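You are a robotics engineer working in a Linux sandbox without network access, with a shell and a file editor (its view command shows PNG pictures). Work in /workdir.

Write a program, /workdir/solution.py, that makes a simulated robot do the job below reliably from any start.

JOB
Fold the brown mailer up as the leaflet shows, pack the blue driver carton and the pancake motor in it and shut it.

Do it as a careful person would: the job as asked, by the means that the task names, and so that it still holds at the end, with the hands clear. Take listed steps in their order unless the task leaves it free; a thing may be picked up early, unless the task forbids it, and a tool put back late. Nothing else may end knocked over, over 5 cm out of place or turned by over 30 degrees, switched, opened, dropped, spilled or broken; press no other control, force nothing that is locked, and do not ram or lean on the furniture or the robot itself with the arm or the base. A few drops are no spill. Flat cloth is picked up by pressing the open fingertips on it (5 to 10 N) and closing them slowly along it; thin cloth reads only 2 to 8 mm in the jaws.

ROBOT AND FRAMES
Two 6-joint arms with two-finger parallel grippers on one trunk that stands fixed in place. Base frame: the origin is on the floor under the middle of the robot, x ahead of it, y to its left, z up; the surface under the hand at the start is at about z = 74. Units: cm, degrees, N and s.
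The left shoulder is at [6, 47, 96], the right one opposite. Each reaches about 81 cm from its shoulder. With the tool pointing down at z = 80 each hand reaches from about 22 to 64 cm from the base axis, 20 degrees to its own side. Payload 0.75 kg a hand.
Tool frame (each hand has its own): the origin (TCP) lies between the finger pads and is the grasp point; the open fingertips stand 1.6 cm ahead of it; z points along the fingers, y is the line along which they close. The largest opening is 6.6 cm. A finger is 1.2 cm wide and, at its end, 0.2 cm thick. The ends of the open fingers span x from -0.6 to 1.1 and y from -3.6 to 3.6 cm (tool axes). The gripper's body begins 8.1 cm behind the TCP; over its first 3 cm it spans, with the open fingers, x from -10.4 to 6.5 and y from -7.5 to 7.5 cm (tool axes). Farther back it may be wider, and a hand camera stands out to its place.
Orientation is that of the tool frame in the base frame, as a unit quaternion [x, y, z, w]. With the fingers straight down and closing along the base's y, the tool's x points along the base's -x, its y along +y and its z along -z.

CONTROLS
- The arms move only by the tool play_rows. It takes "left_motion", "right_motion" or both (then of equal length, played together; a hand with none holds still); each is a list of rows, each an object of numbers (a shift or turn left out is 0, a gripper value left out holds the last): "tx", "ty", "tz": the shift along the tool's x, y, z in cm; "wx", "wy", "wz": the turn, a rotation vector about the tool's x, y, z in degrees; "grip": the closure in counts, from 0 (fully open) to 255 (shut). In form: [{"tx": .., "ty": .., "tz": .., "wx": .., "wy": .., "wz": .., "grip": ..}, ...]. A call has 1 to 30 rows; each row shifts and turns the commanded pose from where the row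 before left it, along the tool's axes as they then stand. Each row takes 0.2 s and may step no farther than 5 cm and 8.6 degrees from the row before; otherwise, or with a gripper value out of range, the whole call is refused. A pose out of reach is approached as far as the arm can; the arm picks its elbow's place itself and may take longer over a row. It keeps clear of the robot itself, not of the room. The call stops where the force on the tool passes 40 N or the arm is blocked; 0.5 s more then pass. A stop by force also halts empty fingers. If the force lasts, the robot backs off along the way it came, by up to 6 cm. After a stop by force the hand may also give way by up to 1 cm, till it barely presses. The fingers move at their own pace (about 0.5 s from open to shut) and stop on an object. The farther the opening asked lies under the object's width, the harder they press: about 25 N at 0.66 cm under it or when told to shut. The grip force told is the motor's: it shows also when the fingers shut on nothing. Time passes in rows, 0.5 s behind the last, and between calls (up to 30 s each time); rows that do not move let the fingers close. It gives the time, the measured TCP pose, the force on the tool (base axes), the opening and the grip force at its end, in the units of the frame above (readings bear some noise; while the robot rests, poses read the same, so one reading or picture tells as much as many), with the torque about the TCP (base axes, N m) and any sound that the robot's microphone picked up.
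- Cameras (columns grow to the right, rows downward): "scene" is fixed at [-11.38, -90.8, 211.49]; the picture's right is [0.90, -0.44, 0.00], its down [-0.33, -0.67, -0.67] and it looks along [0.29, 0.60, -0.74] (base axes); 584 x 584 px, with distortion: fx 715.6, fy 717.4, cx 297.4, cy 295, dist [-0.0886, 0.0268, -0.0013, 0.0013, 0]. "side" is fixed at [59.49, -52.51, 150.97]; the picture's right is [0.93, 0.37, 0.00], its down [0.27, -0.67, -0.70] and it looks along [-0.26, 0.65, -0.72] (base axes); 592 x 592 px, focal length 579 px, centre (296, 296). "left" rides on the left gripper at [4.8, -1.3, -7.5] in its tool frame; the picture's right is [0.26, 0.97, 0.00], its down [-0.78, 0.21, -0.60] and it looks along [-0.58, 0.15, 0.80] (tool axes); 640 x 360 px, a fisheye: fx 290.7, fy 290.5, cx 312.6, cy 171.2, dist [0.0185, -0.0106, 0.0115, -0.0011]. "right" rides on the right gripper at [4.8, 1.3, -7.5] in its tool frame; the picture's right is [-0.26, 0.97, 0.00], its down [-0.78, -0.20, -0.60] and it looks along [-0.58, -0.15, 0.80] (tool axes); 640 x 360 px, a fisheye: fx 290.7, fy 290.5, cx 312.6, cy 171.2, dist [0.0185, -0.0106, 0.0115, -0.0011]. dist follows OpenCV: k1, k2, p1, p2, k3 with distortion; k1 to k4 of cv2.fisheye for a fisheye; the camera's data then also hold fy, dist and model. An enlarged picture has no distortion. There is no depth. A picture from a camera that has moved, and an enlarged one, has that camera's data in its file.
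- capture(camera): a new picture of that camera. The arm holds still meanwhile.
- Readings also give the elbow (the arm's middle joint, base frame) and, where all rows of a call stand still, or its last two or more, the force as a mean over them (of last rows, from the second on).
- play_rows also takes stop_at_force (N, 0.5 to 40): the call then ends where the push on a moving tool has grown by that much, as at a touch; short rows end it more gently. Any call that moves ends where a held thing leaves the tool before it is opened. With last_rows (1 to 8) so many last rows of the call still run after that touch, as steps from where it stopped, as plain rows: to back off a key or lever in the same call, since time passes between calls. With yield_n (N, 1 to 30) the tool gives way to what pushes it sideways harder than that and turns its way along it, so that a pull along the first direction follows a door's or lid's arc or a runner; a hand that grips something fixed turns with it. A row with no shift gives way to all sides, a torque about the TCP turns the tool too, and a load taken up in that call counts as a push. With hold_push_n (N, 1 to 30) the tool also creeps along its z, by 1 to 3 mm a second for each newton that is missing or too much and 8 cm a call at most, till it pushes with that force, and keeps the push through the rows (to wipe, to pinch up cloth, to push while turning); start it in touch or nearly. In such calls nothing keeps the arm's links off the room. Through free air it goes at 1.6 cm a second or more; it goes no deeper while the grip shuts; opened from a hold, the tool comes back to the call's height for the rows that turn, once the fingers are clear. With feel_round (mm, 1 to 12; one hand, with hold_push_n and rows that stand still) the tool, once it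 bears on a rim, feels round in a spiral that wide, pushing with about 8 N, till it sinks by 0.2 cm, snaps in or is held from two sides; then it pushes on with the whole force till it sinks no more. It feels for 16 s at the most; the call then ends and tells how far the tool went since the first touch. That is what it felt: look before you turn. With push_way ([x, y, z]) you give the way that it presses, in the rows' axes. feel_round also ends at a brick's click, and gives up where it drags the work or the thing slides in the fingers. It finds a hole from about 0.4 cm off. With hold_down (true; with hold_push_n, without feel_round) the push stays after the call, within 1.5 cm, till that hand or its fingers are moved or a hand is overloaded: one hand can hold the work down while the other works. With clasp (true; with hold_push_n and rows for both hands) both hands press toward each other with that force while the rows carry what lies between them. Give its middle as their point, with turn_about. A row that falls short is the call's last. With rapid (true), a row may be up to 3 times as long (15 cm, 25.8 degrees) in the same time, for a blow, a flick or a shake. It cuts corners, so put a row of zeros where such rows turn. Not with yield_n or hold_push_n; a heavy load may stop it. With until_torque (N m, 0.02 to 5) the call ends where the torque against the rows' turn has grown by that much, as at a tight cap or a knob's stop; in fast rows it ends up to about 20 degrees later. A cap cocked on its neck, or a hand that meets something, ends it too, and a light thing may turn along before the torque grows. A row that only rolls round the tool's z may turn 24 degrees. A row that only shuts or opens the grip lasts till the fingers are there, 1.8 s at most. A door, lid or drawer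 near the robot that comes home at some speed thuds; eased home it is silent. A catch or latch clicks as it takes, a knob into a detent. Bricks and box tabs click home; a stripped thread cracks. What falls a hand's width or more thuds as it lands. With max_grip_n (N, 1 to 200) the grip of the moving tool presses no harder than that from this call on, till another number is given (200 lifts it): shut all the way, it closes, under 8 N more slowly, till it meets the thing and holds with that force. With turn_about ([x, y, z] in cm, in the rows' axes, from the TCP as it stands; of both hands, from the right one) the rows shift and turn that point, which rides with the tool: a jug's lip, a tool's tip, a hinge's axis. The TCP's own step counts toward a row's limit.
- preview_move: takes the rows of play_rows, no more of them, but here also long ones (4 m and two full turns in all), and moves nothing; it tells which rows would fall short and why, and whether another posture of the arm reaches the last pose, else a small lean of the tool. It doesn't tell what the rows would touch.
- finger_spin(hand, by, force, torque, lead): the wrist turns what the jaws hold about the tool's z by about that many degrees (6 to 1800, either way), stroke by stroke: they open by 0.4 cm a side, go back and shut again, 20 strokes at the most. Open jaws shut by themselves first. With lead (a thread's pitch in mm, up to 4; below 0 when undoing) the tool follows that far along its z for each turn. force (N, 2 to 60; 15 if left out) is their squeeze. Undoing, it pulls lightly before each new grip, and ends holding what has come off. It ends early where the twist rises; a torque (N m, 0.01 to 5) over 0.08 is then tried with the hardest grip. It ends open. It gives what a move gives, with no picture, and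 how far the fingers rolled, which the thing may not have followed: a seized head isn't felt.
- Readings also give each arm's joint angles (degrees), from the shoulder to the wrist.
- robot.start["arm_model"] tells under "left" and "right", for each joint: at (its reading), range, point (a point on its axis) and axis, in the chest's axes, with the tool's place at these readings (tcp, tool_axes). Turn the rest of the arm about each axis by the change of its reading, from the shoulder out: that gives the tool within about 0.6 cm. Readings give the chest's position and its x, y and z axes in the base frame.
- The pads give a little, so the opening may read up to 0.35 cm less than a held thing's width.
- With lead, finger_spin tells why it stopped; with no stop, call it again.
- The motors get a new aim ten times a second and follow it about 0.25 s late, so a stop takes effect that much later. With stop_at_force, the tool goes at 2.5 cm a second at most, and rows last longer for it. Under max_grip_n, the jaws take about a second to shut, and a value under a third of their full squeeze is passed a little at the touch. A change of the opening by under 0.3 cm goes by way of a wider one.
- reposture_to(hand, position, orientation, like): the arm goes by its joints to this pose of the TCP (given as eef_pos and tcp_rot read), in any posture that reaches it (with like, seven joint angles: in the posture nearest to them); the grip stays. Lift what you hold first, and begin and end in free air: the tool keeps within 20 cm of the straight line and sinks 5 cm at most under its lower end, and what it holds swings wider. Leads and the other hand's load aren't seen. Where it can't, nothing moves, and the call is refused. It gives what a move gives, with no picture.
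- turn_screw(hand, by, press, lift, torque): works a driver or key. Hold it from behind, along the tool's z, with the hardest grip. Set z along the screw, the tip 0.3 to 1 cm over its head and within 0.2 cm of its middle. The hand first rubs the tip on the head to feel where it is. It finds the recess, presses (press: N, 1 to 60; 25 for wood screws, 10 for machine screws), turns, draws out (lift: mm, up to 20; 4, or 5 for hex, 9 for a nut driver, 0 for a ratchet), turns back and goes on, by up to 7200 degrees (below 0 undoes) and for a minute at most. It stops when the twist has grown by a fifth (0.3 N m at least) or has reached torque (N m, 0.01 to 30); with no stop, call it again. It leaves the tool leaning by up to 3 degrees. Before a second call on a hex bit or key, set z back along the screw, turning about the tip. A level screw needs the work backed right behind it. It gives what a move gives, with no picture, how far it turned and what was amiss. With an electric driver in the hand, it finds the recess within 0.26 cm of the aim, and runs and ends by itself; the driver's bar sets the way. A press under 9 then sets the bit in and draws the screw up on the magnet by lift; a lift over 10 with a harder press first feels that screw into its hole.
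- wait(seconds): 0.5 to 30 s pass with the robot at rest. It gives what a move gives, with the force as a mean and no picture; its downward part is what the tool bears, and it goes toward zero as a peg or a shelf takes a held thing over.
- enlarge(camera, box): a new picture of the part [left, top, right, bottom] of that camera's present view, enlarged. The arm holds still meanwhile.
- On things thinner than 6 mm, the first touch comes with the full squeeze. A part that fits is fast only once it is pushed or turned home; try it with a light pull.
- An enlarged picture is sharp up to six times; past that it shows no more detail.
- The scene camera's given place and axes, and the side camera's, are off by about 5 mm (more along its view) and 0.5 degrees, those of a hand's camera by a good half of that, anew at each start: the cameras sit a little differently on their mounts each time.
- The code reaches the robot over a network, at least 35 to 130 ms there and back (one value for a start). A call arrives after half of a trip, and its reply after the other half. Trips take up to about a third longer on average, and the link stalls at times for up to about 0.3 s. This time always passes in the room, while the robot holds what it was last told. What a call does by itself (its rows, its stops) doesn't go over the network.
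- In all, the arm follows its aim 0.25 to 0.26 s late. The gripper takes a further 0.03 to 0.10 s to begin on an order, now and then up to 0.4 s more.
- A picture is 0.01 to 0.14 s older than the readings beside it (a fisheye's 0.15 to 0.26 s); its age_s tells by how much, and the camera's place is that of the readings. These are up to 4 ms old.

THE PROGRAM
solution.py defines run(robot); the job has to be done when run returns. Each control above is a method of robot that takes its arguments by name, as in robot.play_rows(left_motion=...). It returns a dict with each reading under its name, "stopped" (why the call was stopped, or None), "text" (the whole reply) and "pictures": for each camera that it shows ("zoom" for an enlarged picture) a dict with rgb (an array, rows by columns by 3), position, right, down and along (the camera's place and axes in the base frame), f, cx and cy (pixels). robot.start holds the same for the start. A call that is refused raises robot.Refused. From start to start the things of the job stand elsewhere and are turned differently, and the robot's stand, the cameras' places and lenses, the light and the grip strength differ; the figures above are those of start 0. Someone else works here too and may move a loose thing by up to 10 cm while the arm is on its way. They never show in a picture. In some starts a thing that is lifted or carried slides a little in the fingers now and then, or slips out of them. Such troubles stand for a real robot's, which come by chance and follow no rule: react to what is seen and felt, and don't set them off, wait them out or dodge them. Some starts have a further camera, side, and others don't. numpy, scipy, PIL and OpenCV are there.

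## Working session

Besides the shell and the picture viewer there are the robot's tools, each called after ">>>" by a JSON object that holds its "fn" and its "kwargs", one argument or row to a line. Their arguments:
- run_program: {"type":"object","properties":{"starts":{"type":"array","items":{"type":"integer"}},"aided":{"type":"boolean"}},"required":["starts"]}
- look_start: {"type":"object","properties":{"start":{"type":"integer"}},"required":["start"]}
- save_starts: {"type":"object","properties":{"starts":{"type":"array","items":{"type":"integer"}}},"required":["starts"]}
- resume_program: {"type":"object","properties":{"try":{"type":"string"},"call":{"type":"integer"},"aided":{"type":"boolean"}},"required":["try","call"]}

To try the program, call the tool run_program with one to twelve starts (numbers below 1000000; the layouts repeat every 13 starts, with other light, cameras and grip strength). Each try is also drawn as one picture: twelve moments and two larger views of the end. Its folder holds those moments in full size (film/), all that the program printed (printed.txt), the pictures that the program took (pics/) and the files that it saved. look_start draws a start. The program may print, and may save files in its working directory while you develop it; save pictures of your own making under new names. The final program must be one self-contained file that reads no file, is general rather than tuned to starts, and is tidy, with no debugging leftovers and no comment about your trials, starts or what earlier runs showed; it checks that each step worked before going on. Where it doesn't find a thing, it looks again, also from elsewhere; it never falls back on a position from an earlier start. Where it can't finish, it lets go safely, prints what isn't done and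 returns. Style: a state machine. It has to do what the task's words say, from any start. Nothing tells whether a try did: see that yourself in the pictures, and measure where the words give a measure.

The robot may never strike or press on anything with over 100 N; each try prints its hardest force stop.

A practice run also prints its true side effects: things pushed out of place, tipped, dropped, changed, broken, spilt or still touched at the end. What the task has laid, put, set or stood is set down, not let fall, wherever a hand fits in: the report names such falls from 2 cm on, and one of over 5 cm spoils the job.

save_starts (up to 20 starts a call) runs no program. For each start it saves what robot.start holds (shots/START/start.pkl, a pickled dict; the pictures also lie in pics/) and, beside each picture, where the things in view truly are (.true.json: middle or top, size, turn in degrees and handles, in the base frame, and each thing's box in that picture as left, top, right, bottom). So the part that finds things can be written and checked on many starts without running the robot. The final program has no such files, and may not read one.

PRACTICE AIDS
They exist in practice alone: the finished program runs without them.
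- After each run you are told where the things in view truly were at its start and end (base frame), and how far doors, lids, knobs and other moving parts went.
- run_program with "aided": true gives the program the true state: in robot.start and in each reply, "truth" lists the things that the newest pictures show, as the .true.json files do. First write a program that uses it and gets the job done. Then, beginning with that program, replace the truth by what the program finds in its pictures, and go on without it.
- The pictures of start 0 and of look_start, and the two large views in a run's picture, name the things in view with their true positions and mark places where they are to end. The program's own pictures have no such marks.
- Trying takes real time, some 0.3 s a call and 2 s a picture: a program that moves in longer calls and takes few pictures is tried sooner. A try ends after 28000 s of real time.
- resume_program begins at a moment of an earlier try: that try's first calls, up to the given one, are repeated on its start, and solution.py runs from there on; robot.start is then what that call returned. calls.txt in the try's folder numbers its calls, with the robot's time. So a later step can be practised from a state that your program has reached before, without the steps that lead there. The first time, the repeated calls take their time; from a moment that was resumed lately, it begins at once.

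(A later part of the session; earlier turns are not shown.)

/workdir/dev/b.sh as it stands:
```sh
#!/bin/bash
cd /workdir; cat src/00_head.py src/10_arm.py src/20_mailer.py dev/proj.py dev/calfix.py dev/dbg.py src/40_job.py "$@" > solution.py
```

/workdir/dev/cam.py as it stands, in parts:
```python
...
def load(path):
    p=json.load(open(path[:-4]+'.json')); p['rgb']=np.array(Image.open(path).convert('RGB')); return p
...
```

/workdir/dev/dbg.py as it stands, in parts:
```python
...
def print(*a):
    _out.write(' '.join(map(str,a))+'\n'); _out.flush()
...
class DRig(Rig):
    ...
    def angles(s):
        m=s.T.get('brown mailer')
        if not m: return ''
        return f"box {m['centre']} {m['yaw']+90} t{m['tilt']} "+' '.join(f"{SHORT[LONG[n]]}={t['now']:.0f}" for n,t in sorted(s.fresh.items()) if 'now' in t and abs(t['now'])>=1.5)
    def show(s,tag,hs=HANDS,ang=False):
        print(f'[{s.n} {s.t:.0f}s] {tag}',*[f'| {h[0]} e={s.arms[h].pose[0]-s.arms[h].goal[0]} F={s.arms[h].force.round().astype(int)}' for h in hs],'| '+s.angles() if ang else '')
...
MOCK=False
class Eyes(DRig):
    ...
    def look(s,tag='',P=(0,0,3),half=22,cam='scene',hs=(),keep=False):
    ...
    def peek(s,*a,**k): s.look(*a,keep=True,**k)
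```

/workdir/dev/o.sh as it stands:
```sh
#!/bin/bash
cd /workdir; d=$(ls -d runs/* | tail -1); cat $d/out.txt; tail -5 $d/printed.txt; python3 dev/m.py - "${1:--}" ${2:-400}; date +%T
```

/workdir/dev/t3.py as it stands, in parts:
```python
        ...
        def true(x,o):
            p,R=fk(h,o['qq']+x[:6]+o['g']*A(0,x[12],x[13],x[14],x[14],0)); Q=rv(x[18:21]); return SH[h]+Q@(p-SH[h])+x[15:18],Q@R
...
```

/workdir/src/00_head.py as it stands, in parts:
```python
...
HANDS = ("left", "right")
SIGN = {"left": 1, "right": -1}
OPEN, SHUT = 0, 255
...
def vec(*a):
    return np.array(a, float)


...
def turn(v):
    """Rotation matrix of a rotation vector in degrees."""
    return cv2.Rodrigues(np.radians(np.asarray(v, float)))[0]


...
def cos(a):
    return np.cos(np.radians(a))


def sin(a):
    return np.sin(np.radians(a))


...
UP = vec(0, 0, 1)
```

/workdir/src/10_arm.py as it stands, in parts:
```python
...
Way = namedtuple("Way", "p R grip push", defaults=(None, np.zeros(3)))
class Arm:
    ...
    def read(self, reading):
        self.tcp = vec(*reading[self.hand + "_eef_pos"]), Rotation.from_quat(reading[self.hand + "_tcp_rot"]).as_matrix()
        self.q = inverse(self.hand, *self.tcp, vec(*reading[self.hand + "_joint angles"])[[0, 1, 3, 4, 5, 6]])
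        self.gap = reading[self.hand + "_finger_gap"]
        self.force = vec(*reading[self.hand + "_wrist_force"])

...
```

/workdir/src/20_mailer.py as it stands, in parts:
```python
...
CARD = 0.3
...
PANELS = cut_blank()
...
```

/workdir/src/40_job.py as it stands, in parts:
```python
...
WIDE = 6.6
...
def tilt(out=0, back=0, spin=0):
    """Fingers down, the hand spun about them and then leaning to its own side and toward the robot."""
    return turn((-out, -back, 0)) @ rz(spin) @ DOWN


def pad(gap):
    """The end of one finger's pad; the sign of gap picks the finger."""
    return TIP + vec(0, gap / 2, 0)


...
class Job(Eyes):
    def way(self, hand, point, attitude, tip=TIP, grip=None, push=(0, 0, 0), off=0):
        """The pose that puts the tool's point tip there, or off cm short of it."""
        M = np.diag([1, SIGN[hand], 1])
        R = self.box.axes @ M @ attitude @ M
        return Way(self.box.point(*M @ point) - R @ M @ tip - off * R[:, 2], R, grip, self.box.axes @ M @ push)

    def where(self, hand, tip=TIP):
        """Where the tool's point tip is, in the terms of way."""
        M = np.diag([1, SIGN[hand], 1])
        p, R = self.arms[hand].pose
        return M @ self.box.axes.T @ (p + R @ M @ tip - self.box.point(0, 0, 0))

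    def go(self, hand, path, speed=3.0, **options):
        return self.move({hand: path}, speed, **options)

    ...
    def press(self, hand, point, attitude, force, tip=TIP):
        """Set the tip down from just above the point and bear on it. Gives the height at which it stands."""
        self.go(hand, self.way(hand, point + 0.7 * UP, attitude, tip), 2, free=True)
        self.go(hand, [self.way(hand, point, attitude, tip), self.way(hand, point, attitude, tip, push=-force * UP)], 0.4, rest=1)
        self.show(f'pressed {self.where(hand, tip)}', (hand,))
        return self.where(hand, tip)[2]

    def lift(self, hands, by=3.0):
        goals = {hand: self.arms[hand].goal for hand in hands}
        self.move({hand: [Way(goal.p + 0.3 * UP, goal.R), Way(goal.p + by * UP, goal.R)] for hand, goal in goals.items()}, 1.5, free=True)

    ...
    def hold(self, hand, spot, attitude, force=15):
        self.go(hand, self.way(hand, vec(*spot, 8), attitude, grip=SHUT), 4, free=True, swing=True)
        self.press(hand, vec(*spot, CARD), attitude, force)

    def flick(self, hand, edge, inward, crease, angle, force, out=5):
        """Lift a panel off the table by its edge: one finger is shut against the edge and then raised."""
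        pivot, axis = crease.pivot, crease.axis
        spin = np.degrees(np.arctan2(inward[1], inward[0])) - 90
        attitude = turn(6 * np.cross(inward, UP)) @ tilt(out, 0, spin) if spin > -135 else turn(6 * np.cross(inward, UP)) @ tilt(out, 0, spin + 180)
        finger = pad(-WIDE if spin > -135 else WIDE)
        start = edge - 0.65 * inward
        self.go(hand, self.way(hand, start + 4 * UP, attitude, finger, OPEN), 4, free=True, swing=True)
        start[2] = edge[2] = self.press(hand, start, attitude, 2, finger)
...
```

View /workdir/pics/leaf.png

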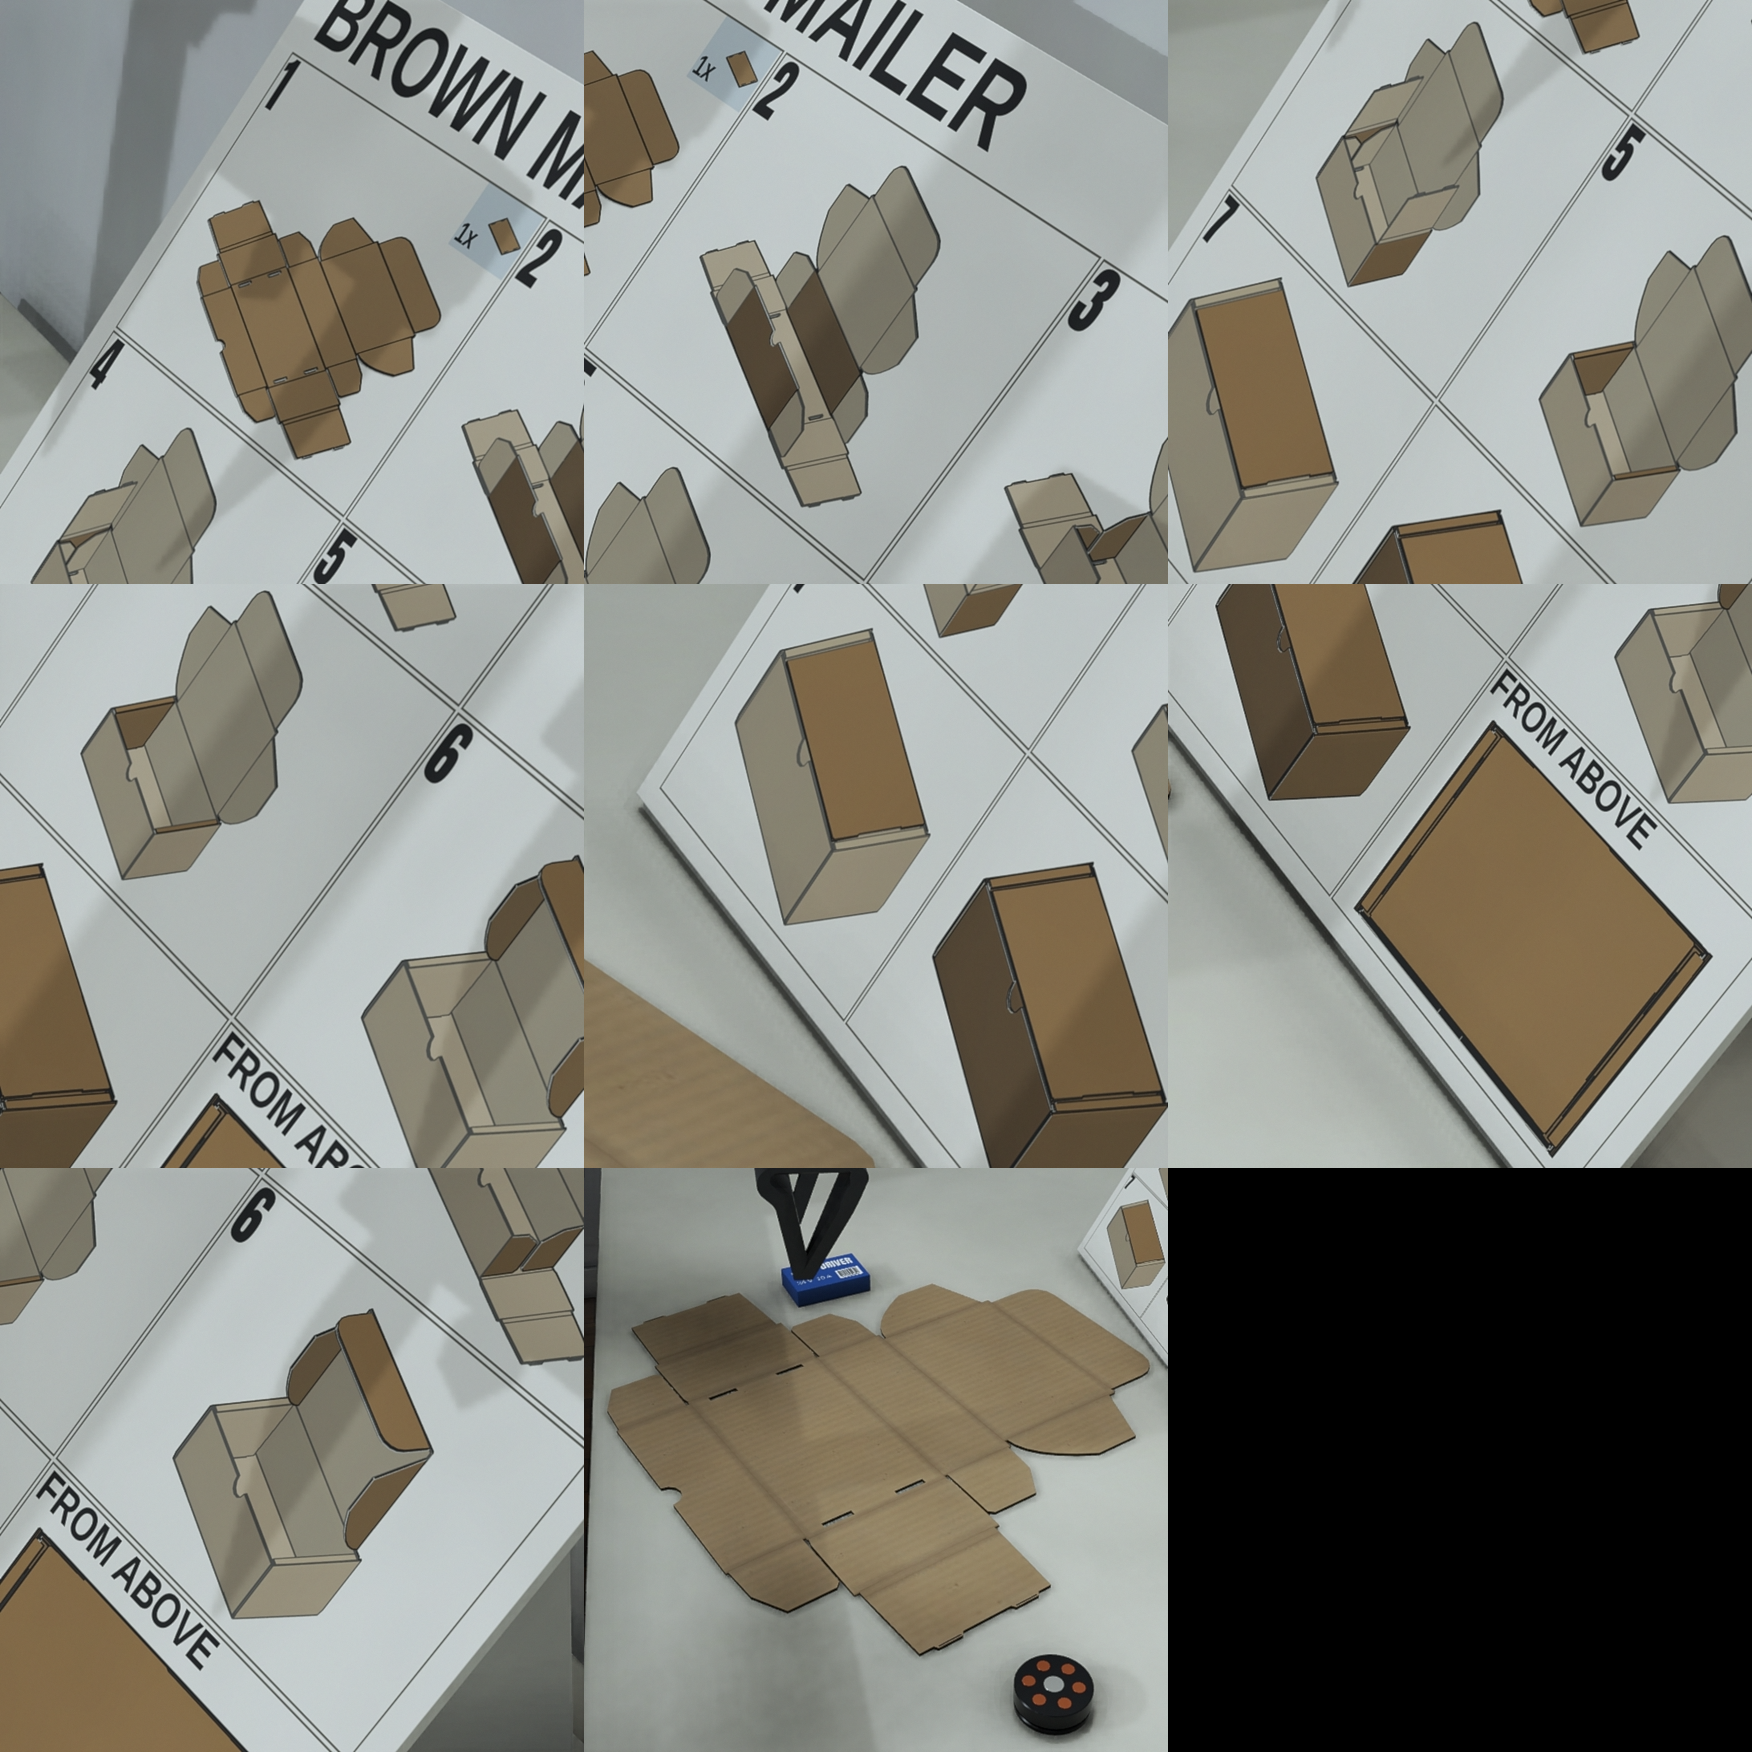

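```bash
cd /workdir && cat dev/mock.py dev/m.py dev/proj.py; cat runs/020_start7/calls.txt | cut -c1-150; python3 - <<'E'
import json,glob
for f in sorted(glob.glob('shots/7/pics/*scene*.true.json')):
    for t in json.load(open(f)) if isinstance(json.load(open(f)),list) else json.load(open(f))['things']:
        if 'now' not in t: print(t)
E
```

```text
"""Dry run of solution.py on an ideal robot: joint limits, singularity, table, stand, hand-to-hand and panel clearance."""
import sys,os,builtins
os.chdir('/tmp')
exec(open('/workdir/solution.py').read())
from scipy.spatial import cKDTree
def boxpts(x,y,z,st=.7):
    g=[np.linspace(a,b,max(2,int(abs(b-a)/st)+1)) for a,b in (x,y,z)]; P=np.stack(np.meshgrid(*g),-1).reshape(-1,3)
    k=np.zeros(len(P),bool)
    for i,(a,b) in enumerate((x,y,z)): k|=(P[:,i]==a)|(P[:,i]==b)
    return P[k]
def finger(gap,sg):
    P=[]
    for z in np.linspace(1.6,-7.2,19):
        x0=np.interp(-z,[-1.6,5.3,6,7.2],[-.12,-2.9,-2.1,-2.1]);x1=np.interp(-z,[-1.6,4.7,6,7.2],[.9,2.9,2.1,2.1])
        y0=np.interp(-z,[-1.6,6,7.2],[0,.7,.7]);y1=np.interp(-z,[-1.6,3.5,5.5,7.2],[.15,2.4,2.7,2.7])
        P+=[(x,sg*(gap/2+y),z) for x in np.linspace(x0,x1,5) for y in (y0,y1)]
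    return np.array(P)
def parts(h,q,gap):
    p,R,ax,pt=links(h,q); m=-SIGN[h]
    F=np.vstack([finger(gap,1),finger(gap,-1)])
    L=dict(tips=F[F[:,2]>-2.5],fingers=F[F[:,2]<=-2.5],rail=np.vstack([boxpts((-2.1,2.1),(-7.5,7.5),(-10,-7.2)),boxpts((-3.7,3.1),(-4,4),(-10.7,-9.5))]),
      eye=boxpts((2,6.5),(m*1.3-1,m*1.3+1),(-9.4,-7.2)),d405=np.vstack([boxpts((-10.4,-6.3),(-2.6,2.6),(-13.5,-9.2)),boxpts((-6.3,-2),(-1.5,1.5),(-13.4,-11))]),wrist=boxpts((-3,3),(-3,3),(-22,-10.7),1))
    L={k:v@R.T+p for k,v in L.items()}
    d=unit(pt[3]-pt[2]); e=ax[4]; f=np.cross(d,e)
    L['fore']=boxpts((-2.5,2.5),(-3,3),(0,30),1.5)@np.array([f,e,d])+pt[2]
    return L
def panel_dist(P,box):
    out={}
    for n,(R,t) in box.frames().items():
        Q=(P-t)@R; o=PANELS[n].outline; a,b=o,np.roll(o,-1,0); x,y=Q[:,0,None],Q[:,1,None]
        ins=(((a[:,1]>y)!=(b[:,1]>y))&(x<(b[:,0]-a[:,0])*(y-a[:,1])/(b[:,1]-a[:,1]+1e-12)+a[:,0])).sum(1)%2==1
        e=b-a; s=np.clip(((Q[:,None,:2]-a)*e).sum(2)/(e*e).sum(1),0,1); d2=np.linalg.norm(Q[:,None,:2]-a-s[...,None]*e,axis=2).min(1)*~ins
        out[n]=np.hypot(d2,np.maximum(0,np.abs(Q[:,2])-.15)).min()
    return out
class Mock:
    class Refused(Exception): pass
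    def __init__(s):
        s.q={'left':vec(16,9.4,79.6,0,91.9,16),'right':vec(30,20,79.6,0,80,30)}; s.gap={h:6.6 for h in HANDS}; s.t=0; s.job=None; s.start=s.reply(); s.n=0
    def reply(s):
        r=dict(stopped=None,text='',time_s=s.t,pictures={})
        for h in HANDS:
            p,R=forward(h,s.q[h]); r.update({h+'_eef_pos':p,h+'_tcp_rot':Rotation.from_matrix(R).as_quat(),h+'_joint angles':np.insert(s.q[h],2,0),h+'_finger_gap':s.gap[h],h+'_wrist_force':[0,0,0]})
        return r
    def wait(s,seconds): s.t+=seconds; s.n+=1; return s.reply()
    def play_rows(s,left_motion=None,right_motion=None,**k):
        s.n+=1; M={h:m for h,m in zip(HANDS,(left_motion,right_motion)) if m}; W={}
        def low(key,v,lim):
            if v<lim: W[key]=min(W.get(key,99),v)
        for i in range(len(next(iter(M.values())))):
            for h,m in M.items():
                r=m[i]; p,R=forward(h,s.q[h]); p,R=p+R@vec(r['tx'],r['ty'],r['tz']),R@turn((r['wx'],r['wy'],r['wz']))
                q=inverse(h,p,R,s.q[h]); low(h[0]+' -jointstep',-np.abs(q-s.q[h]).max(),-13); s.q[h]=q
                if 'grip' in r: s.gap[h]=6.6*(1-r['grip']/255)
                low(h[0]+' q5',abs(q[4]),16); low(h[0]+' reach',60.6-np.linalg.norm(p-20*R[:,2]-shoulder(h)),2.5)
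                for j in range(6): low(f'{h[0]} limit{j+1}',min(q[j]-LIMITS[0,j],LIMITS[1,j]-q[j]),4)
            if i%2 and i<len(next(iter(M.values())))-1: continue
            P={h:parts(h,s.q[h],s.gap[h]) for h in HANDS}
            for h in M:
                for n,X in P[h].items():
                    if n!='tips': low(f'{h[0]} {n}-table',X[:,2].min()-74,1)
                    low(f'{h[0]} {n}-stand',np.hypot(np.maximum(0,X[:,0]-17.2),np.maximum(0,X[:,2]-84.5)).min(),1.0)
                    if s.job and s.job.box and n!='tips' and X[:,2].min()<100:
                        for pn,d in panel_dist(X,s.job.box).items():
                            if pn not in s.job.moving: low(f'{h[0]} {n}-{pn}',d,.7)
            A,B=[np.vstack(list(P[h].values())) for h in HANDS]; low('hands',cKDTree(A).query(B,distance_upper_bound=3)[0].min(),2)
        s.t+=.2*(i+1)+.7
        import traceback; fr=[f for f in traceback.extract_stack() if f.name not in('call','move','play_rows','go','<module>','run','transit')][-2:]
        if W or '-v' in sys.argv: builtins.print(s.n,'/'.join(f'{f.name}:{f.lineno}' for f in fr),*[s.q[h].round().astype(int) for h in M],'; '.join(f'{k} {v:.1f}' for k,v in W.items()))
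        return s.reply()
Arm.trail=lambda s,q: np.zeros((6,11)); SOFTNESS=0; MOCK=True
r=Mock(); run(r); builtins.print('time',round(r.t),'calls',r.n)
import sys,glob
from PIL import Image, ImageDraw
run=sorted(glob.glob('/workdir/runs/*'))[-1] if sys.argv[1]=='-' else glob.glob(f'/workdir/runs/{sys.argv[1]}*')[0]
fs=[f for f in sorted(glob.glob(run+'/pics/*.png')) if not f.split('/')[-1].startswith('000')]
if len(sys.argv)>2 and sys.argv[2]!='-': fs=eval('fs['+sys.argv[2]+']')
S=int(sys.argv[3]) if len(sys.argv)>3 else 400
C=min(len(fs),max(1,1600//S)); W=Image.new('RGB',(C*S,((len(fs)-1)//C+1)*S))
for i,f in enumerate(fs):
    im=Image.open(f).convert('RGB'); im.thumbnail((S,S)); ImageDraw.Draw(im).text((3,3),f.split('/')[-1][:-4],fill=(255,0,0)); W.paste(im,((i%C)*S,(i//C)*S))
W.save('/workdir/pics/a.png'); print(run,len(fs))
def project(p, P):
    P=np.asarray(P,float); d=P-np.asarray(p['position'])
    x=d@np.asarray(p['right']); y=d@np.asarray(p['down']); z=d@np.asarray(p['along'])
    m=p.get('model')
    if m=='fisheye':
        r=np.hypot(x,y)+1e-12; th=np.arctan2(r,z); k=p['dist']; t2=th*th
        td=th*(1+t2*(k[0]+t2*(k[1]+t2*(k[2]+t2*k[3]))))
        a=x/r*td; b=y/r*td
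    else:
        a=x/z; b=y/z
        if m=='radial':
            k1,k2,p1,p2,k3=p['dist']; r2=a*a+b*b; g=1+r2*(k1+r2*(k2+r2*k3))
            a,b=a*g+2*p1*a*b+p2*(r2+2*a*a), b*g+p1*(r2+2*b*b)+2*p2*a*b
    return np.stack([p['f']*a+p['cx'], p.get('fy',p['f'])*b+p['cy']],-1)
1 3.1 s play_rows
2 4.8 s play_rows
3 6.6 s play_rows
4 12.5 s play_rows
5 14.6 s play_rows
6 14.7 s enlarge
7 16.7 s play_rows
8 18.6 s play_rows
9 20.8 s play_rows
10 20.9 s enlarge
11 24.7 s play_rows
12 26.1 s play_rows
13 27.5 s play_rows
14 34.9 s play_rows
15 35.0 s enlarge
16 37.4 s play_rows
17 37.5 s enlarge
18 39.4 s play_rows
19 39.5 s enlarge
20 41.3 s play_rows
21 41.4 s enlarge
22 42.7 s play_rows
23 42.8 s enlarge
24 47.4 s play_rows
25 47.5 s enlarge
26 51.0 s play_rows
27 51.1 s enlarge
{'name': 'brown mailer', 'centre': [30.1, 9.2, 74.1], 'size': [19.6, 11.8, 0.3], 'yaw': -80.0, 'tilt': 0, 'foot_top_z': [74.0, 74.3], 'box': [259, 278, 346, 359]}
{'name': 'blue driver carton', 'centre': [46.9, 43.0, 74.9], 'size': [7.2, 4.6, 1.8], 'yaw': -20.0, 'tilt': 0, 'foot_top_z': [74.0, 75.8], 'box': [427, 262, 459, 291]}
{'name': 'brown mailer inside', 'top': [30.5, 9.3, 74.3], 'size': [15.2, 9.1], 'yaw': -80.0}
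{'name': 'pancake motor', 'centre': [35.3, -25.2, 74.9], 'size': [4.8, 4.8, 1.8], 'yaw': -84.0, 'tilt': 0, 'foot_top_z': [74.0, 75.8], 'box': [188, 415, 213, 441]}
```

```bash
cd /workdir && python3 - <<'E'
s=open('src/40_job.py').read()
i=s.index('    def flick(')
s=s[:i]+'''    def hook(self, hand, name, u, v, angle, force=4.5):
        """Lift a side panel off the table by its edge: one finger is shut against the edge and then raised."""
        crease, attitude, finger, inward = PANELS["left " + name], tilt(6), pad(WIDE), vec(0, -1, 0)
        edge = vec(u, v, 0)
        start = edge - 0.65 * inward
        self.go(hand, self.way(hand, start + 4 * UP, attitude, finger, OPEN), 4, free=True, swing=True)
        start[2] = edge[2] = self.press(hand, start, attitude, 2, finger)
        push = force * inward
        for up in (0, 0.06, 0.12, 0.18):
            self.go(hand, self.way(hand, start + up * UP, attitude, finger, SHUT, 0.4 * push), rest=4, max_grip_n=force)
            gap = self.arms[hand].gap
            at = self.where(hand, pad(gap))
            self.show(f'hooked {gap} {at}', HANDS)
            if MOCK or (at - edge) @ inward > -0.25:
                break
        self.go(hand, self.way(hand, start - 0.1 * UP, attitude, finger, push=0.9 * push - 4 * UP), rest=1)
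        gap = self.arms[hand].gap
        self.show(f'seated {gap} {self.where(hand, pad(gap))}', HANDS)
        path = []
        for a in np.linspace(0, angle, 7)[1:]:
            Q = turn(crease.axis * a)
            path.append(self.way(hand, crease.pivot + Q @ (edge - crease.pivot) + start - edge, attitude, finger,
                                 push=Q @ (np.interp(a, (20, 45), (1.1, 0.6)) * push + min(1.5, a / 6) * UP)))
        for k in (0, 2, 4):
            self.go(hand, path[k:k + 2], 0.35)
            gap = self.arms[hand].gap
            self.peek(f'raised {gap} {self.where(hand, pad(gap))}', edge * (1, SIGN[hand], 1), 9, hs=HANDS)
        goal = self.arms[hand].goal
        self.go(hand, [Way(goal.p, goal.R, OPEN), self.way(hand, start + (0, 1.5, 3), attitude, finger)], 1, free=True, max_grip_n=200)
        self.look('hooked', edge * (1, SIGN[hand], 1), 9)

    def front_wall(self):
        hand, finger = "right", pad(WIDE)
        def arc(angle, r=5.0, push=0, v=10.4, inward=0):
            attitude = tilt(np.interp(angle, (50, 100), (52, 35)), np.interp(angle, (0, 50, 90, 150), (0, 8, 25, 10)))
            return self.way(hand, (-5.9 - r * cos(angle), v, r * sin(angle)), attitude, finger, push=vec(push * sin(angle), -inward, push * cos(angle)))
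        self.hold("left", (-7, 0), tilt(40, -16), 14)
        self.hook(hand, "front ear", -8.7, 15.08, 42)
        self.lift(["left"], 1)
        self.press("left", vec(0.8, -3, CARD), tilt(40, -14), 15)
        P=(-8,-9,2)
        self.go(hand, [self.way(hand, (-10.9, 17, 3), tilt(52), finger), arc(5, v=16.5)], 2, free=True)
        self.go(hand, [arc(5, v=13), arc(5, inward=1)], 0.7)
        self.peek('in', P, 10, hs=HANDS)
        self.go(hand, [arc(15, push=3, inward=1.5), arc(30, push=4, inward=1.5)], 0.5)
        self.peek('30', P, 10, hs=HANDS)
        self.go(hand, [arc(45, push=4, inward=1.5), arc(60, push=4, inward=1.5)], 0.5)
        self.peek('60', P, 10, hs=HANDS)
        self.go(hand, [arc(35), arc(10, 4.6), arc(10, 4.6, v=8)], 1, free=True)
        self.peek('under', P, 10, hs=HANDS)
        self.go(hand, [arc(a, 4.6, 4, 8) for a in np.linspace(30, 90, 5)], 1)
        self.peek('90', P, 10, hs=HANDS)
        self.go(hand, [arc(a, 4.8, 4, 8) for a in np.linspace(105, 150, 4)], 1, rest=12)
        self.peek('over', P, 10, hs=HANDS)
        self.go(hand, [arc(a, v=8) for a in np.linspace(150, 70, 9)[1:]] + [arc(70, 9)], 1.5, free=True)
        self.box.angles["front"] = 88
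        self.look('front done')
'''
open('src/40_job.py','w').write(s)
E
cat > dev/r.py <<'E'

def run(robot):
    j=Job(robot); j.look('start')
    j.moving={'front','right front ear'}
    j.front_wall()
E
dev/b.sh dev/r.py; python3 dev/mock.py
```

```text
16 front_wall:548 [ 37  35 117  85  49 -56] r -jointstep -13.8
21 front_wall:557 [ 58  29 112 111  15 -69] r q5 14.7
22 front_wall:559 [51 40 90 50 32 -8] r -jointstep -20.1; r q5 14.0
23 front_wall:561 [ 52  21 118  90  27 -48] r q5 13.4; r -jointstep -32.5
time 51 calls 23
```

```bash
cd /workdir && sed -i 's/attitude = tilt(np.interp(angle, (50, 100), (52, 35)), np.interp(angle, (0, 50, 90, 150), (0, 8, 25, 10)))/attitude = tilt(np.interp(angle, (50, 100), (52, 46)), np.interp(angle, (0, 50), (0, 3)))/; s/arc(10, 4.6, v=8)/arc(10, 4.6, v=8.7)/; s/4, 8) for/4, 8.7) for/; s/arc(a, v=8) for/arc(a, v=8.7) for/' src/40_job.py && dev/b.sh dev/r.py; python3 dev/mock.py
```

```text
16 front_wall:548 [ 37  35 117  84  49 -55] r -jointstep -13.8
time 51 calls 23
```

>>> {"fn": "resume_program", "kwargs": {
  "try": "020_start7",
  "call": 6,
  "aided": true
}}

```text
start 7: the program ran to its end; ended at 63 s after 35 calls; force stops 0; side effects: spares box is still touched; picture: runs/031_start7/film.png
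truly, at the start (base frame, cm): brown mailer middle [30.1, 9.2, 74.1], turned -80.0 degrees; blue driver carton middle [46.9, 43.0, 74.9], turned -20.0 degrees; brown mailer inside top [30.5, 9.3, 74.3], turned -80.0 degrees; pancake motor middle [35.3, -25.2, 74.9], turned -84.0 degrees; brown mailer left lid wing middle [45.8, 23.3, 74.1], turned to 0.0 degrees (shut 90.0, open 0.0); brown mailer right outer wall middle [32.4, -3.6, 74.1], turned to -0.0 degrees (shut 90.0, open 0.0); brown mailer right front ear middle [23.5, -4.3, 74.1], turned to -0.0 degrees (shut 90.0, open 0.0); brown mailer right wall top middle [33.0, -7.0, 74.1], turned to 0.0 degrees (shut 90.0, open 0.0); brown mailer left back ear middle [36.7, 22.7, 74.1], turned to 0.0 degrees (shut 90.0, open 0.0); brown mailer right inner wall middle [33.7, -10.4, 74.1], turned to 0.0 degrees (shut 90.0, open 0.0); brown mailer front wall middle [21.2, 7.6, 74.1], turned to 0.0 degrees (shut 90.0, open 0.0); brown mailer right back ear middle [41.0, -1.1, 74.1], turned to 0.0 degrees (shut 90.0, open 0.0); brown mailer left inner wall middle [26.5, 28.8, 74.1], turned to 0.0 degrees (shut 90.0, open 0.0); brown mailer left wall top middle [27.2, 25.4, 74.1], turned to 0.0 degrees (shut 90.0, open 0.0); brown mailer back wall middle [39.0, 10.8, 74.1], turned to -0.0 degrees (shut 90.0, open 0.0); brown mailer left outer wall middle [27.8, 22.0, 74.1], turned to -0.0 degrees (shut 90.0, open 0.0)
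truly, at the end (base frame, cm): brown mailer middle [34.1, 8.4, 74.1], turned -71.0 degrees; blue driver carton middle [46.9, 43.0, 74.9], turned -20.0 degrees; brown mailer inside top [34.4, 8.5, 74.3], turned -71.0 degrees; pancake motor middle [35.3, -25.2, 74.9], turned -84.0 degrees; brown mailer back wall middle [42.6, 11.4, 74.1], turned to 0.0 degrees (shut 90.0, open 0.0); brown mailer right front ear middle [29.2, -4.9, 76.4], turned to 55.6 degrees (shut 90.0, open 0.0); brown mailer front wall middle [25.5, 5.5, 74.2], turned to 0.9 degrees (shut 90.0, open 0.0); brown mailer right outer wall middle [38.3, -3.9, 74.2], turned to 0.0 degrees (shut 90.0, open 0.0); brown mailer right back ear middle [46.4, -0.1, 74.2], turned to 0.0 degrees (shut 90.0, open 0.0); brown mailer right wall top middle [39.4, -7.2, 74.2], turned to 0.3 degrees (shut 90.0, open 0.0); brown mailer left outer wall middle [29.8, 20.7, 74.2], turned to 0.1 degrees (shut 90.0, open 0.0); brown mailer left back ear middle [38.5, 22.8, 74.2], turned to 0.0 degrees (shut 90.0, open 0.0); brown mailer lid middle [51.0, 14.2, 74.2], turned to -0.0 degrees (shut 90.0, open 0.0); brown mailer left front ear middle [21.7, 17.0, 74.2], turned to 0.0 degrees (shut 90.0, open 0.0); brown mailer right inner wall middle [40.5, -10.4, 74.2], turned to -0.0 degrees (shut 90.0, open 0.0); brown mailer left wall top middle [28.7, 24.0, 74.2], turned to 0.4 degrees (shut 90.0, open 0.0)
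truly, parts that move: brown mailer left lid wing turns from 90 (shut) to 0 (open) degrees: 0 at the start, 0 to 0 on the way, 0 at the end; brown mailer right outer wall turns from 90 (shut) to 0 (open) degrees: -0 at the start, -0 to -0 on the way, 0 at the end; brown mailer right front ear turns from 90 (shut) to 0 (open) degrees: -0 at the start, -0 to 81.5 on the way, 55.6 at the end; brown mailer right wall top turns from 90 (shut) to 0 (open) degrees: 0 at the start, 0 to 0.3 on the way, 0.3 at the end; brown mailer left back ear turns from 90 (shut) to 0 (open) degrees: 0 at the start, 0 to 0 on the way, 0 at the end; brown mailer right inner wall turns from 90 (shut) to 0 (open) degrees: 0 at the start, 0 to 0 on the way, -0 at the end; brown mailer front wall turns from 90 (shut) to 0 (open) degrees: 0 at the start, 0 to 6.9 on the way, 0.9 at the end; brown mailer right back ear turns from 90 (shut) to 0 (open) degrees: 0 at the start, 0 to 0 on the way, 0 at the end
```

```bash
cd /workdir && dev/o.sh
```

```text
[1 15s] start | box [33.7, 8.5, 74.2] 19.0 t0 
[4 21s] pressed [-7.12 -0.22  0.56] | l e=[-0.04 -0.25  0.25] F=[-1  3 19] 
[7 26s] pressed [-8.82 15.78  0.02] | r e=[-0.09 -0.08  0.01] F=[2 2 9] 
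[8 27s] hooked 5.07 [-9.08 15.12  0.05] | l e=[-0.03 -0.25  0.24] F=[-2  4 20] | r e=[-0.27 -0.25 -0.07] F=[-1 -4  6] 
[9 28s] seated 4.83 [-9.1  15.11  0.03] | l e=[-0.03 -0.25  0.24] F=[-3  3 19] | r e=[-0.25 -0.35 -0.01] F=[ -4 -13  12] 
[11 30s] raised 4.68 [-9.   14.98  1.31] | l e=[-0.01 -0.23  0.24] F=[-2  5 19] | r e=[-0.12 -0.42 -0.2 ] F=[ 1 -6 -6] | box [33.8, 8.4, 74.2] 20.0 t0 Rfe=13
[13 32s] raised 4.2 [-9.3  12.79  3.01] | l e=[-0.   -0.24  0.26] F=[-3  4 20] | r e=[-0.95  0.81  0.24] F=[ 2  4 -6] | box [33.8, 8.4, 74.2] 20.0 t0 Rfe=7
[15 34s] raised 1.8 [-9.02 11.17  4.13] | l e=[-0.   -0.24  0.26] F=[-2  4 20] | r e=[-0.54  0.57  0.12] F=[ 1  1 -5] | box [33.8, 8.4, 74.2] 20.0 t0 Rfe=7
[17 36s] hooked | box [33.8, 8.4, 74.2] 20.0 t0 Rfe=7
[20 41s] pressed [ 0.66 -3.23  0.51] | l e=[-0.04 -0.27  0.21] F=[-4  3 19] 
[23 46s] in | l e=[-0.04 -0.27  0.21] F=[-3  3 21] | r e=[ 0.15 -0.13 -0.07] F=[-3 -6  4] | box [34.0, 8.4, 74.1] 20.0 t0 Rfe=30
[25 48s] 30 | l e=[-0.03 -0.27  0.21] F=[-2  3 20] | r e=[0.16 0.08 0.01] F=[ 3  3 -9] | box [34.0, 8.4, 74.1] 20.0 t0 F=6 Rfe=68
[27 50s] 60 | l e=[-0.03 -0.27  0.21] F=[-3  2 19] | r e=[ 0.69 -0.    0.33] F=[ 0  0 -6] | box [34.0, 8.4, 74.1] 20.0 t0 F=2 Rfe=78
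[29 52s] under | l e=[-0.02 -0.25  0.2 ] F=[-4  3 21] | r e=[ 0.89 -0.82 -0.27] F=[ -4 -10   4] | box [34.0, 8.4, 74.1] 19.0 t0 Rfe=59
[31 55s] 90 | l e=[ 0.01 -0.23  0.2 ] F=[-3  3 20] | r e=[0.31 0.55 0.49] F=[-5 -6  3] | box [34.0, 8.4, 74.1] 19.0 t0 Rfe=62
[33 60s] over | l e=[ 0.01 -0.23  0.21] F=[-3  3 20] | r e=[-0.62  0.55 -0.08] F=[-4 -5  4] | box [34.0, 8.4, 74.1] 19.0 t0 Rfe=56
[35 63s] front done | box [34.1, 8.4, 74.1] 19.0 t0 Rfe=56
/workdir/runs/031_start7 13
19:52:49
```

View /workdir/pics/a.png

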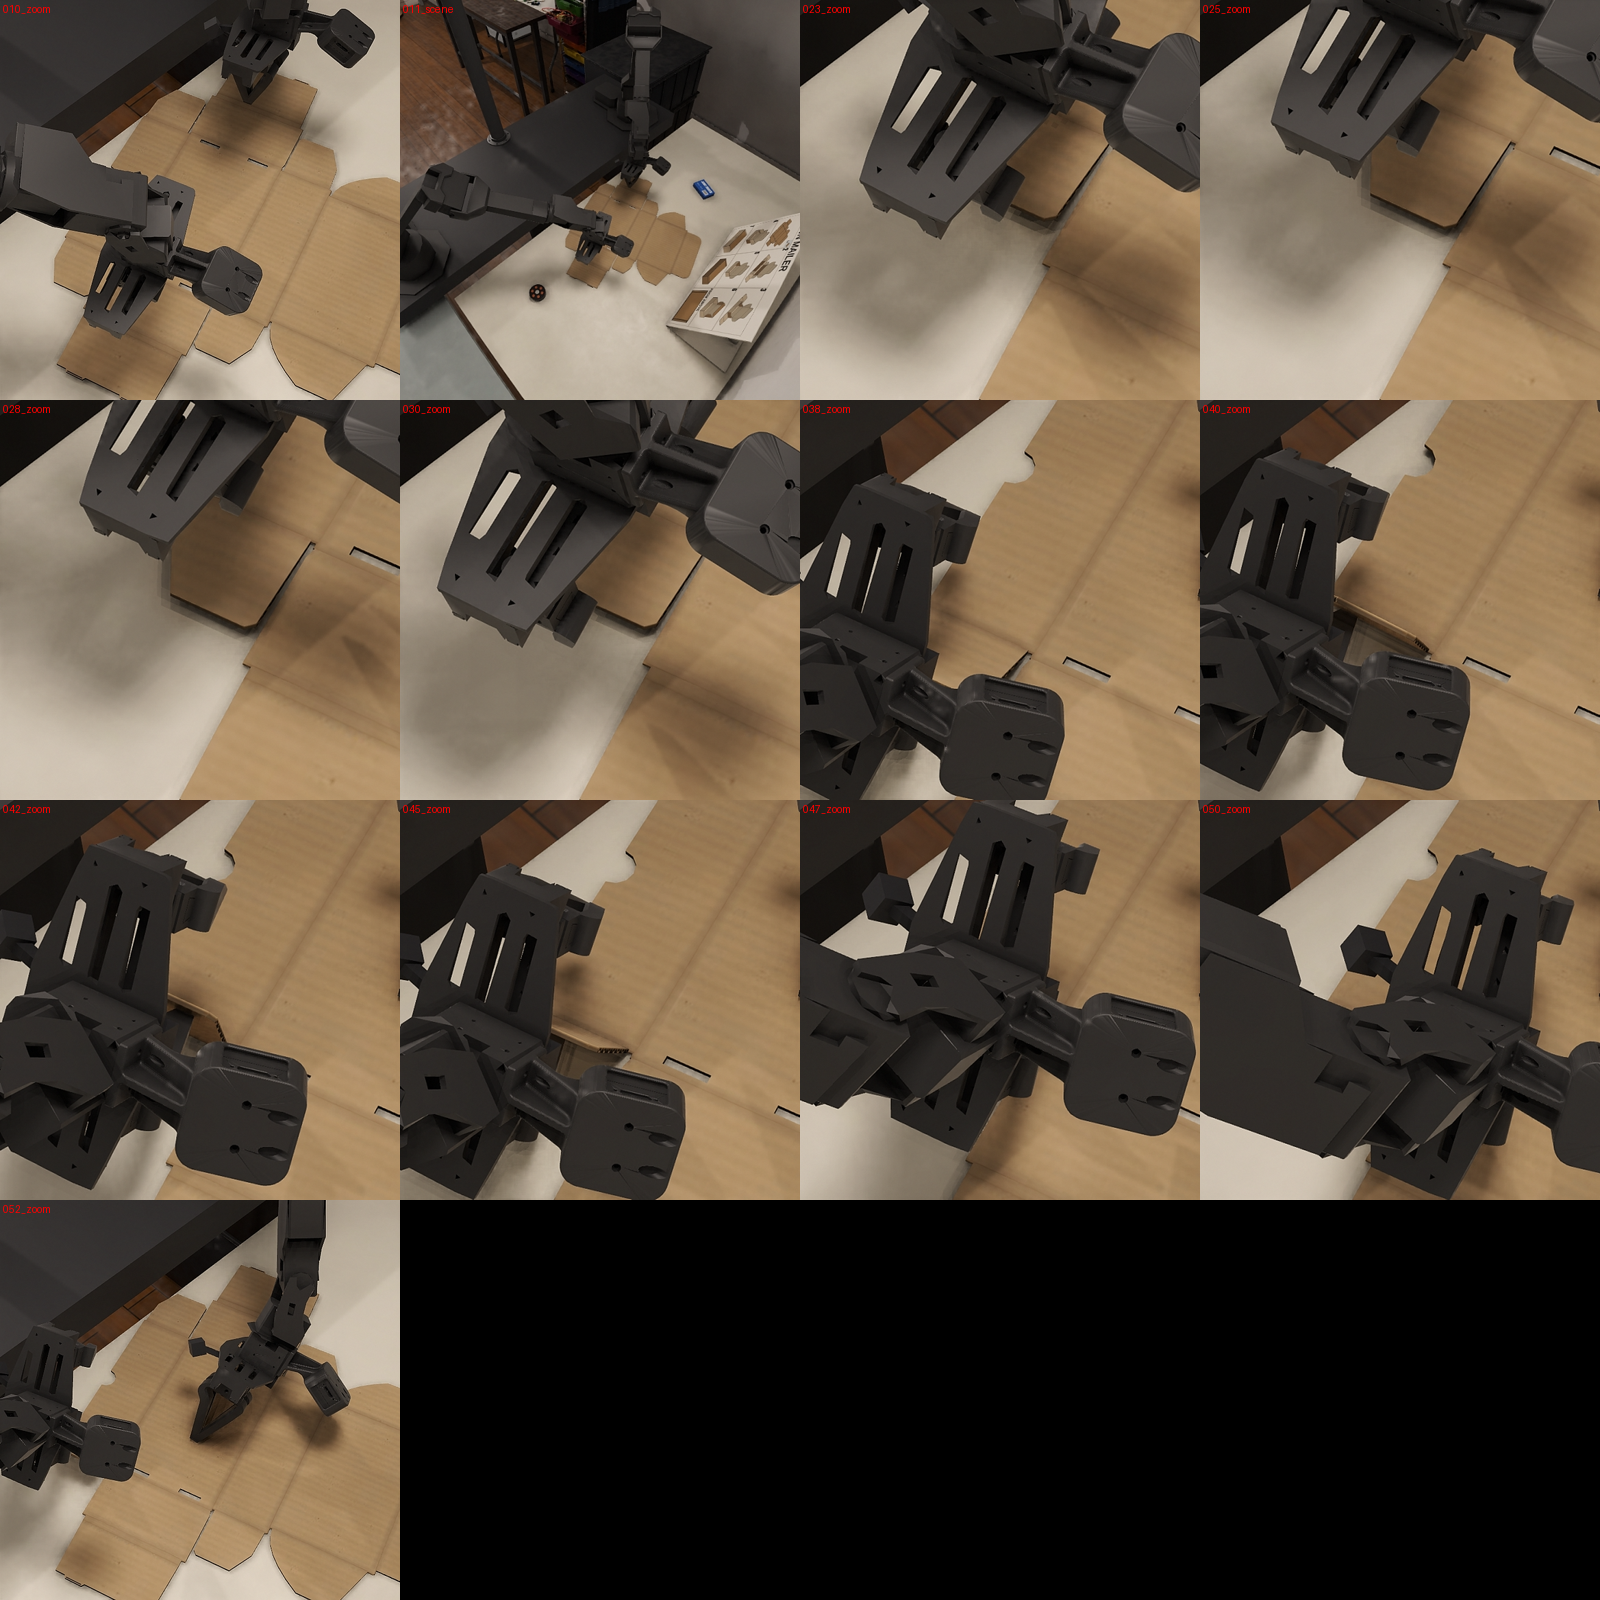

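```bash
cd /workdir && sed -n 20,26p runs/031_start7/calls.txt && python3 - <<'E'
s=open('src/40_job.py').read()
i=s.index('        self.hold("left", (-7, 0)')
j=s.index("        self.go(hand, [arc(a, 4.6, 4, 8.7) for a in np.linspace(30")
s=s[:i]+'''        if self.box.angles["right front ear"] < 5:
            self.hold("left", (-7, 0), tilt(40, -16), 14)
            self.hook(hand, "front ear", -8.7, 15.08, 42)
        self.lift(["left"], 2)
        self.hold("left", (-8.5, 13.5), tilt(10, -16), 8)
        P=(-8,-9,2)
        self.go(hand, [self.way(hand, (-10.5, 17, 3), tilt(52), finger), arc(5, 4.6, v=16.5)], 2, free=True)
        self.go(hand, [arc(5, 4.6, v=13), arc(10, 4.6, v=11)], 0.7)
        self.peek('in', P, 10, hs=HANDS)
        self.go(hand, [arc(10, 4.6, v=8.5, inward=1)], 0.7)
        self.peek('under', P, 10, hs=HANDS)
        self.lift(["left"], 2)
        self.peek('free', P, 10, hs=HANDS)
        self.hold("left", (0.8, -3), tilt(40, -14), 15)
        self.look('held', P, 10, hs=HANDS)
        self.go(hand, [arc(a, 4.6, 4, 8.7) for a in (20, 35)], 1)
        self.peek('35', P, 10, hs=HANDS)
        self.go(hand, [arc(a, 4.6, 4, 8.7) for a in (50, 65)], 1)
        self.peek('65', P, 10, hs=HANDS)
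'''+s[j:].replace("np.linspace(30, 90, 5)","(78, 90)")
open('src/40_job.py','w').write(s)
E
dev/b.sh dev/r.py; python3 dev/mock.py
```

```text
20 33.8 s play_rows
21 33.9 s enlarge
22 35.5 s play_rows
23 35.6 s enlarge
24 36.7 s play_rows
25 38.7 s play_rows
26 40.7 s play_rows
15 hold:505/press:479 [ 50  22 130  39  30  36] l eye-stand 0.7
16 hold:505/press:480 [ 50  23 130  40  29  34] l eye-stand 0.5
17 front_wall:549 [ 37  36 116  84  49 -54] r -jointstep -13.7
20 front_wall:554/lift:486 [ 50  19 130  36  32  38] l eye-stand 0.5
time 58 calls 28
```

```bash
cd /workdir && sed -i 's/self.hold("left", (-8.5, 13.5), tilt(10, -16), 8)/self.hold("left", (-7.5, 13.5), tilt(10, -18), 8)/' src/40_job.py && dev/b.sh dev/r.py; python3 dev/mock.py
```

```text
17 front_wall:549 [ 37  36 116  84  49 -54] r -jointstep -13.7
time 58 calls 28
```

>>> {"fn": "resume_program", "kwargs": {
  "try": "031_start7",
  "call": 24,
  "aided": true
}}

```text
start 7: the program ran to its end; ended at 71 s after 26 calls; force stops 0; side effects: spares box is still touched; picture: runs/032_start7/film.png
truly, at the start (base frame, cm): brown mailer middle [30.1, 9.2, 74.1], turned -80.0 degrees; blue driver carton middle [46.9, 43.0, 74.9], turned -20.0 degrees; brown mailer inside top [30.5, 9.3, 74.3], turned -80.0 degrees; pancake motor middle [35.3, -25.2, 74.9], turned -84.0 degrees; brown mailer left lid wing middle [45.8, 23.3, 74.1], turned to 0.0 degrees (shut 90.0, open 0.0); brown mailer right outer wall middle [32.4, -3.6, 74.1], turned to -0.0 degrees (shut 90.0, open 0.0); brown mailer right front ear middle [23.5, -4.3, 74.1], turned to -0.0 degrees (shut 90.0, open 0.0); brown mailer right wall top middle [33.0, -7.0, 74.1], turned to 0.0 degrees (shut 90.0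, open 0.0); brown mailer left back ear middle [36.7, 22.7, 74.1], turned to 0.0 degrees (shut 90.0, open 0.0); brown mailer right inner wall middle [33.7, -10.4, 74.1], turned to 0.0 degrees (shut 90.0, open 0.0); brown mailer front wall middle [21.2, 7.6, 74.1], turned to 0.0 degrees (shut 90.0, open 0.0); brown mailer right back ear middle [41.0, -1.1, 74.1], turned to 0.0 degrees (shut 90.0, open 0.0); brown mailer left inner wall middle [26.5, 28.8, 74.1], turned to 0.0 degrees (shut 90.0, open 0.0); brown mailer left wall top middle [27.2, 25.4, 74.1], turned to 0.0 degrees (shut 90.0, open 0.0); brown mailer back wall middle [39.0, 10.8, 74.1], turned to -0.0 degrees (shut 90.0, open 0.0); brown mailer left outer wall middle [27.8, 22.0, 74.1], turned to -0.0 degrees (shut 90.0, open 0.0)
truly, at the end (base frame, cm): brown mailer middle [36.1, 10.1, 74.1], turned -63.0 degrees; blue driver carton middle [46.9, 43.0, 74.9], turned -20.0 degrees; brown mailer inside top [36.4, 10.3, 74.3], turned -63.0 degrees; pancake motor middle [35.3, -25.2, 74.9], turned -84.0 degrees; brown mailer back wall middle [44.1, 14.2, 74.1], turned to 0.0 degrees (shut 90.0, open 0.0); brown mailer front wall middle [29.2, 6.5, 76.7], turned to 53.4 degrees (shut 90.0, open 0.0); brown mailer right outer wall middle [42.0, -1.5, 74.1], turned to 0.0 degrees (shut 90.0, open 0.0); brown mailer right front ear middle [35.3, -3.8, 77.0], turned to 17.3 degrees (shut 90.0, open 0.0); brown mailer right back ear middle [49.6, 3.4, 74.2], turned to 0.0 degrees (shut 90.0, open 0.0); brown mailer right wall top middle [43.6, -4.6, 74.2], turned to 1.2 degrees (shut 90.0, open 0.0); brown mailer left outer wall middle [30.1, 21.6, 74.2], turned to 0.8 degrees (shut 90.0, open 0.0); brown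 mailer left back ear middle [38.5, 24.9, 74.2], turned to 1.2 degrees (shut 90.0, open 0.0); brown mailer lid middle [52.0, 18.3, 74.2], turned to -0.0 degrees (shut 90.0, open 0.0); brown mailer left front ear middle [23.7, 17.3, 76.6], turned to -0.0 degrees (shut 90.0, open 0.0); brown mailer right inner wall middle [45.2, -7.6, 74.2], turned to -0.0 degrees (shut 90.0, open 0.0); brown mailer left wall top middle [28.5, 24.7, 74.2], turned to 0.1 degrees (shut 90.0, open 0.0)
truly, parts that move: brown mailer left lid wing turns from 90 (shut) to 0 (open) degrees: 0 at the start, 0 to 0 on the way, 0 at the end; brown mailer right outer wall turns from 90 (shut) to 0 (open) degrees: -0 at the start, -0.3 to 0.3 on the way, 0 at the end; brown mailer right front ear turns from 90 (shut) to 0 (open) degrees: -0 at the start, -0 to 37 on the way, 17.3 at the end; brown mailer right wall top turns from 90 (shut) to 0 (open) degrees: 0 at the start, 0 to 2.3 on the way, 1.2 at the end; brown mailer left back ear turns from 90 (shut) to 0 (open) degrees: 0 at the start, 0 to 3.2 on the way, 1.2 at the end; brown mailer right inner wall turns from 90 (shut) to 0 (open) degrees: 0 at the start, 0 to 0 on the way, -0 at the end; brown mailer front wall turns from 90 (shut) to 0 (open) degrees: 0 at the start, 0 to 97.2 on the way, 53.4 at the end; brown mailer right back ear turns from 90 (shut) to 0 (open) degrees: 0 at the start, 0 to 0 on the way, 0 at the end
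```

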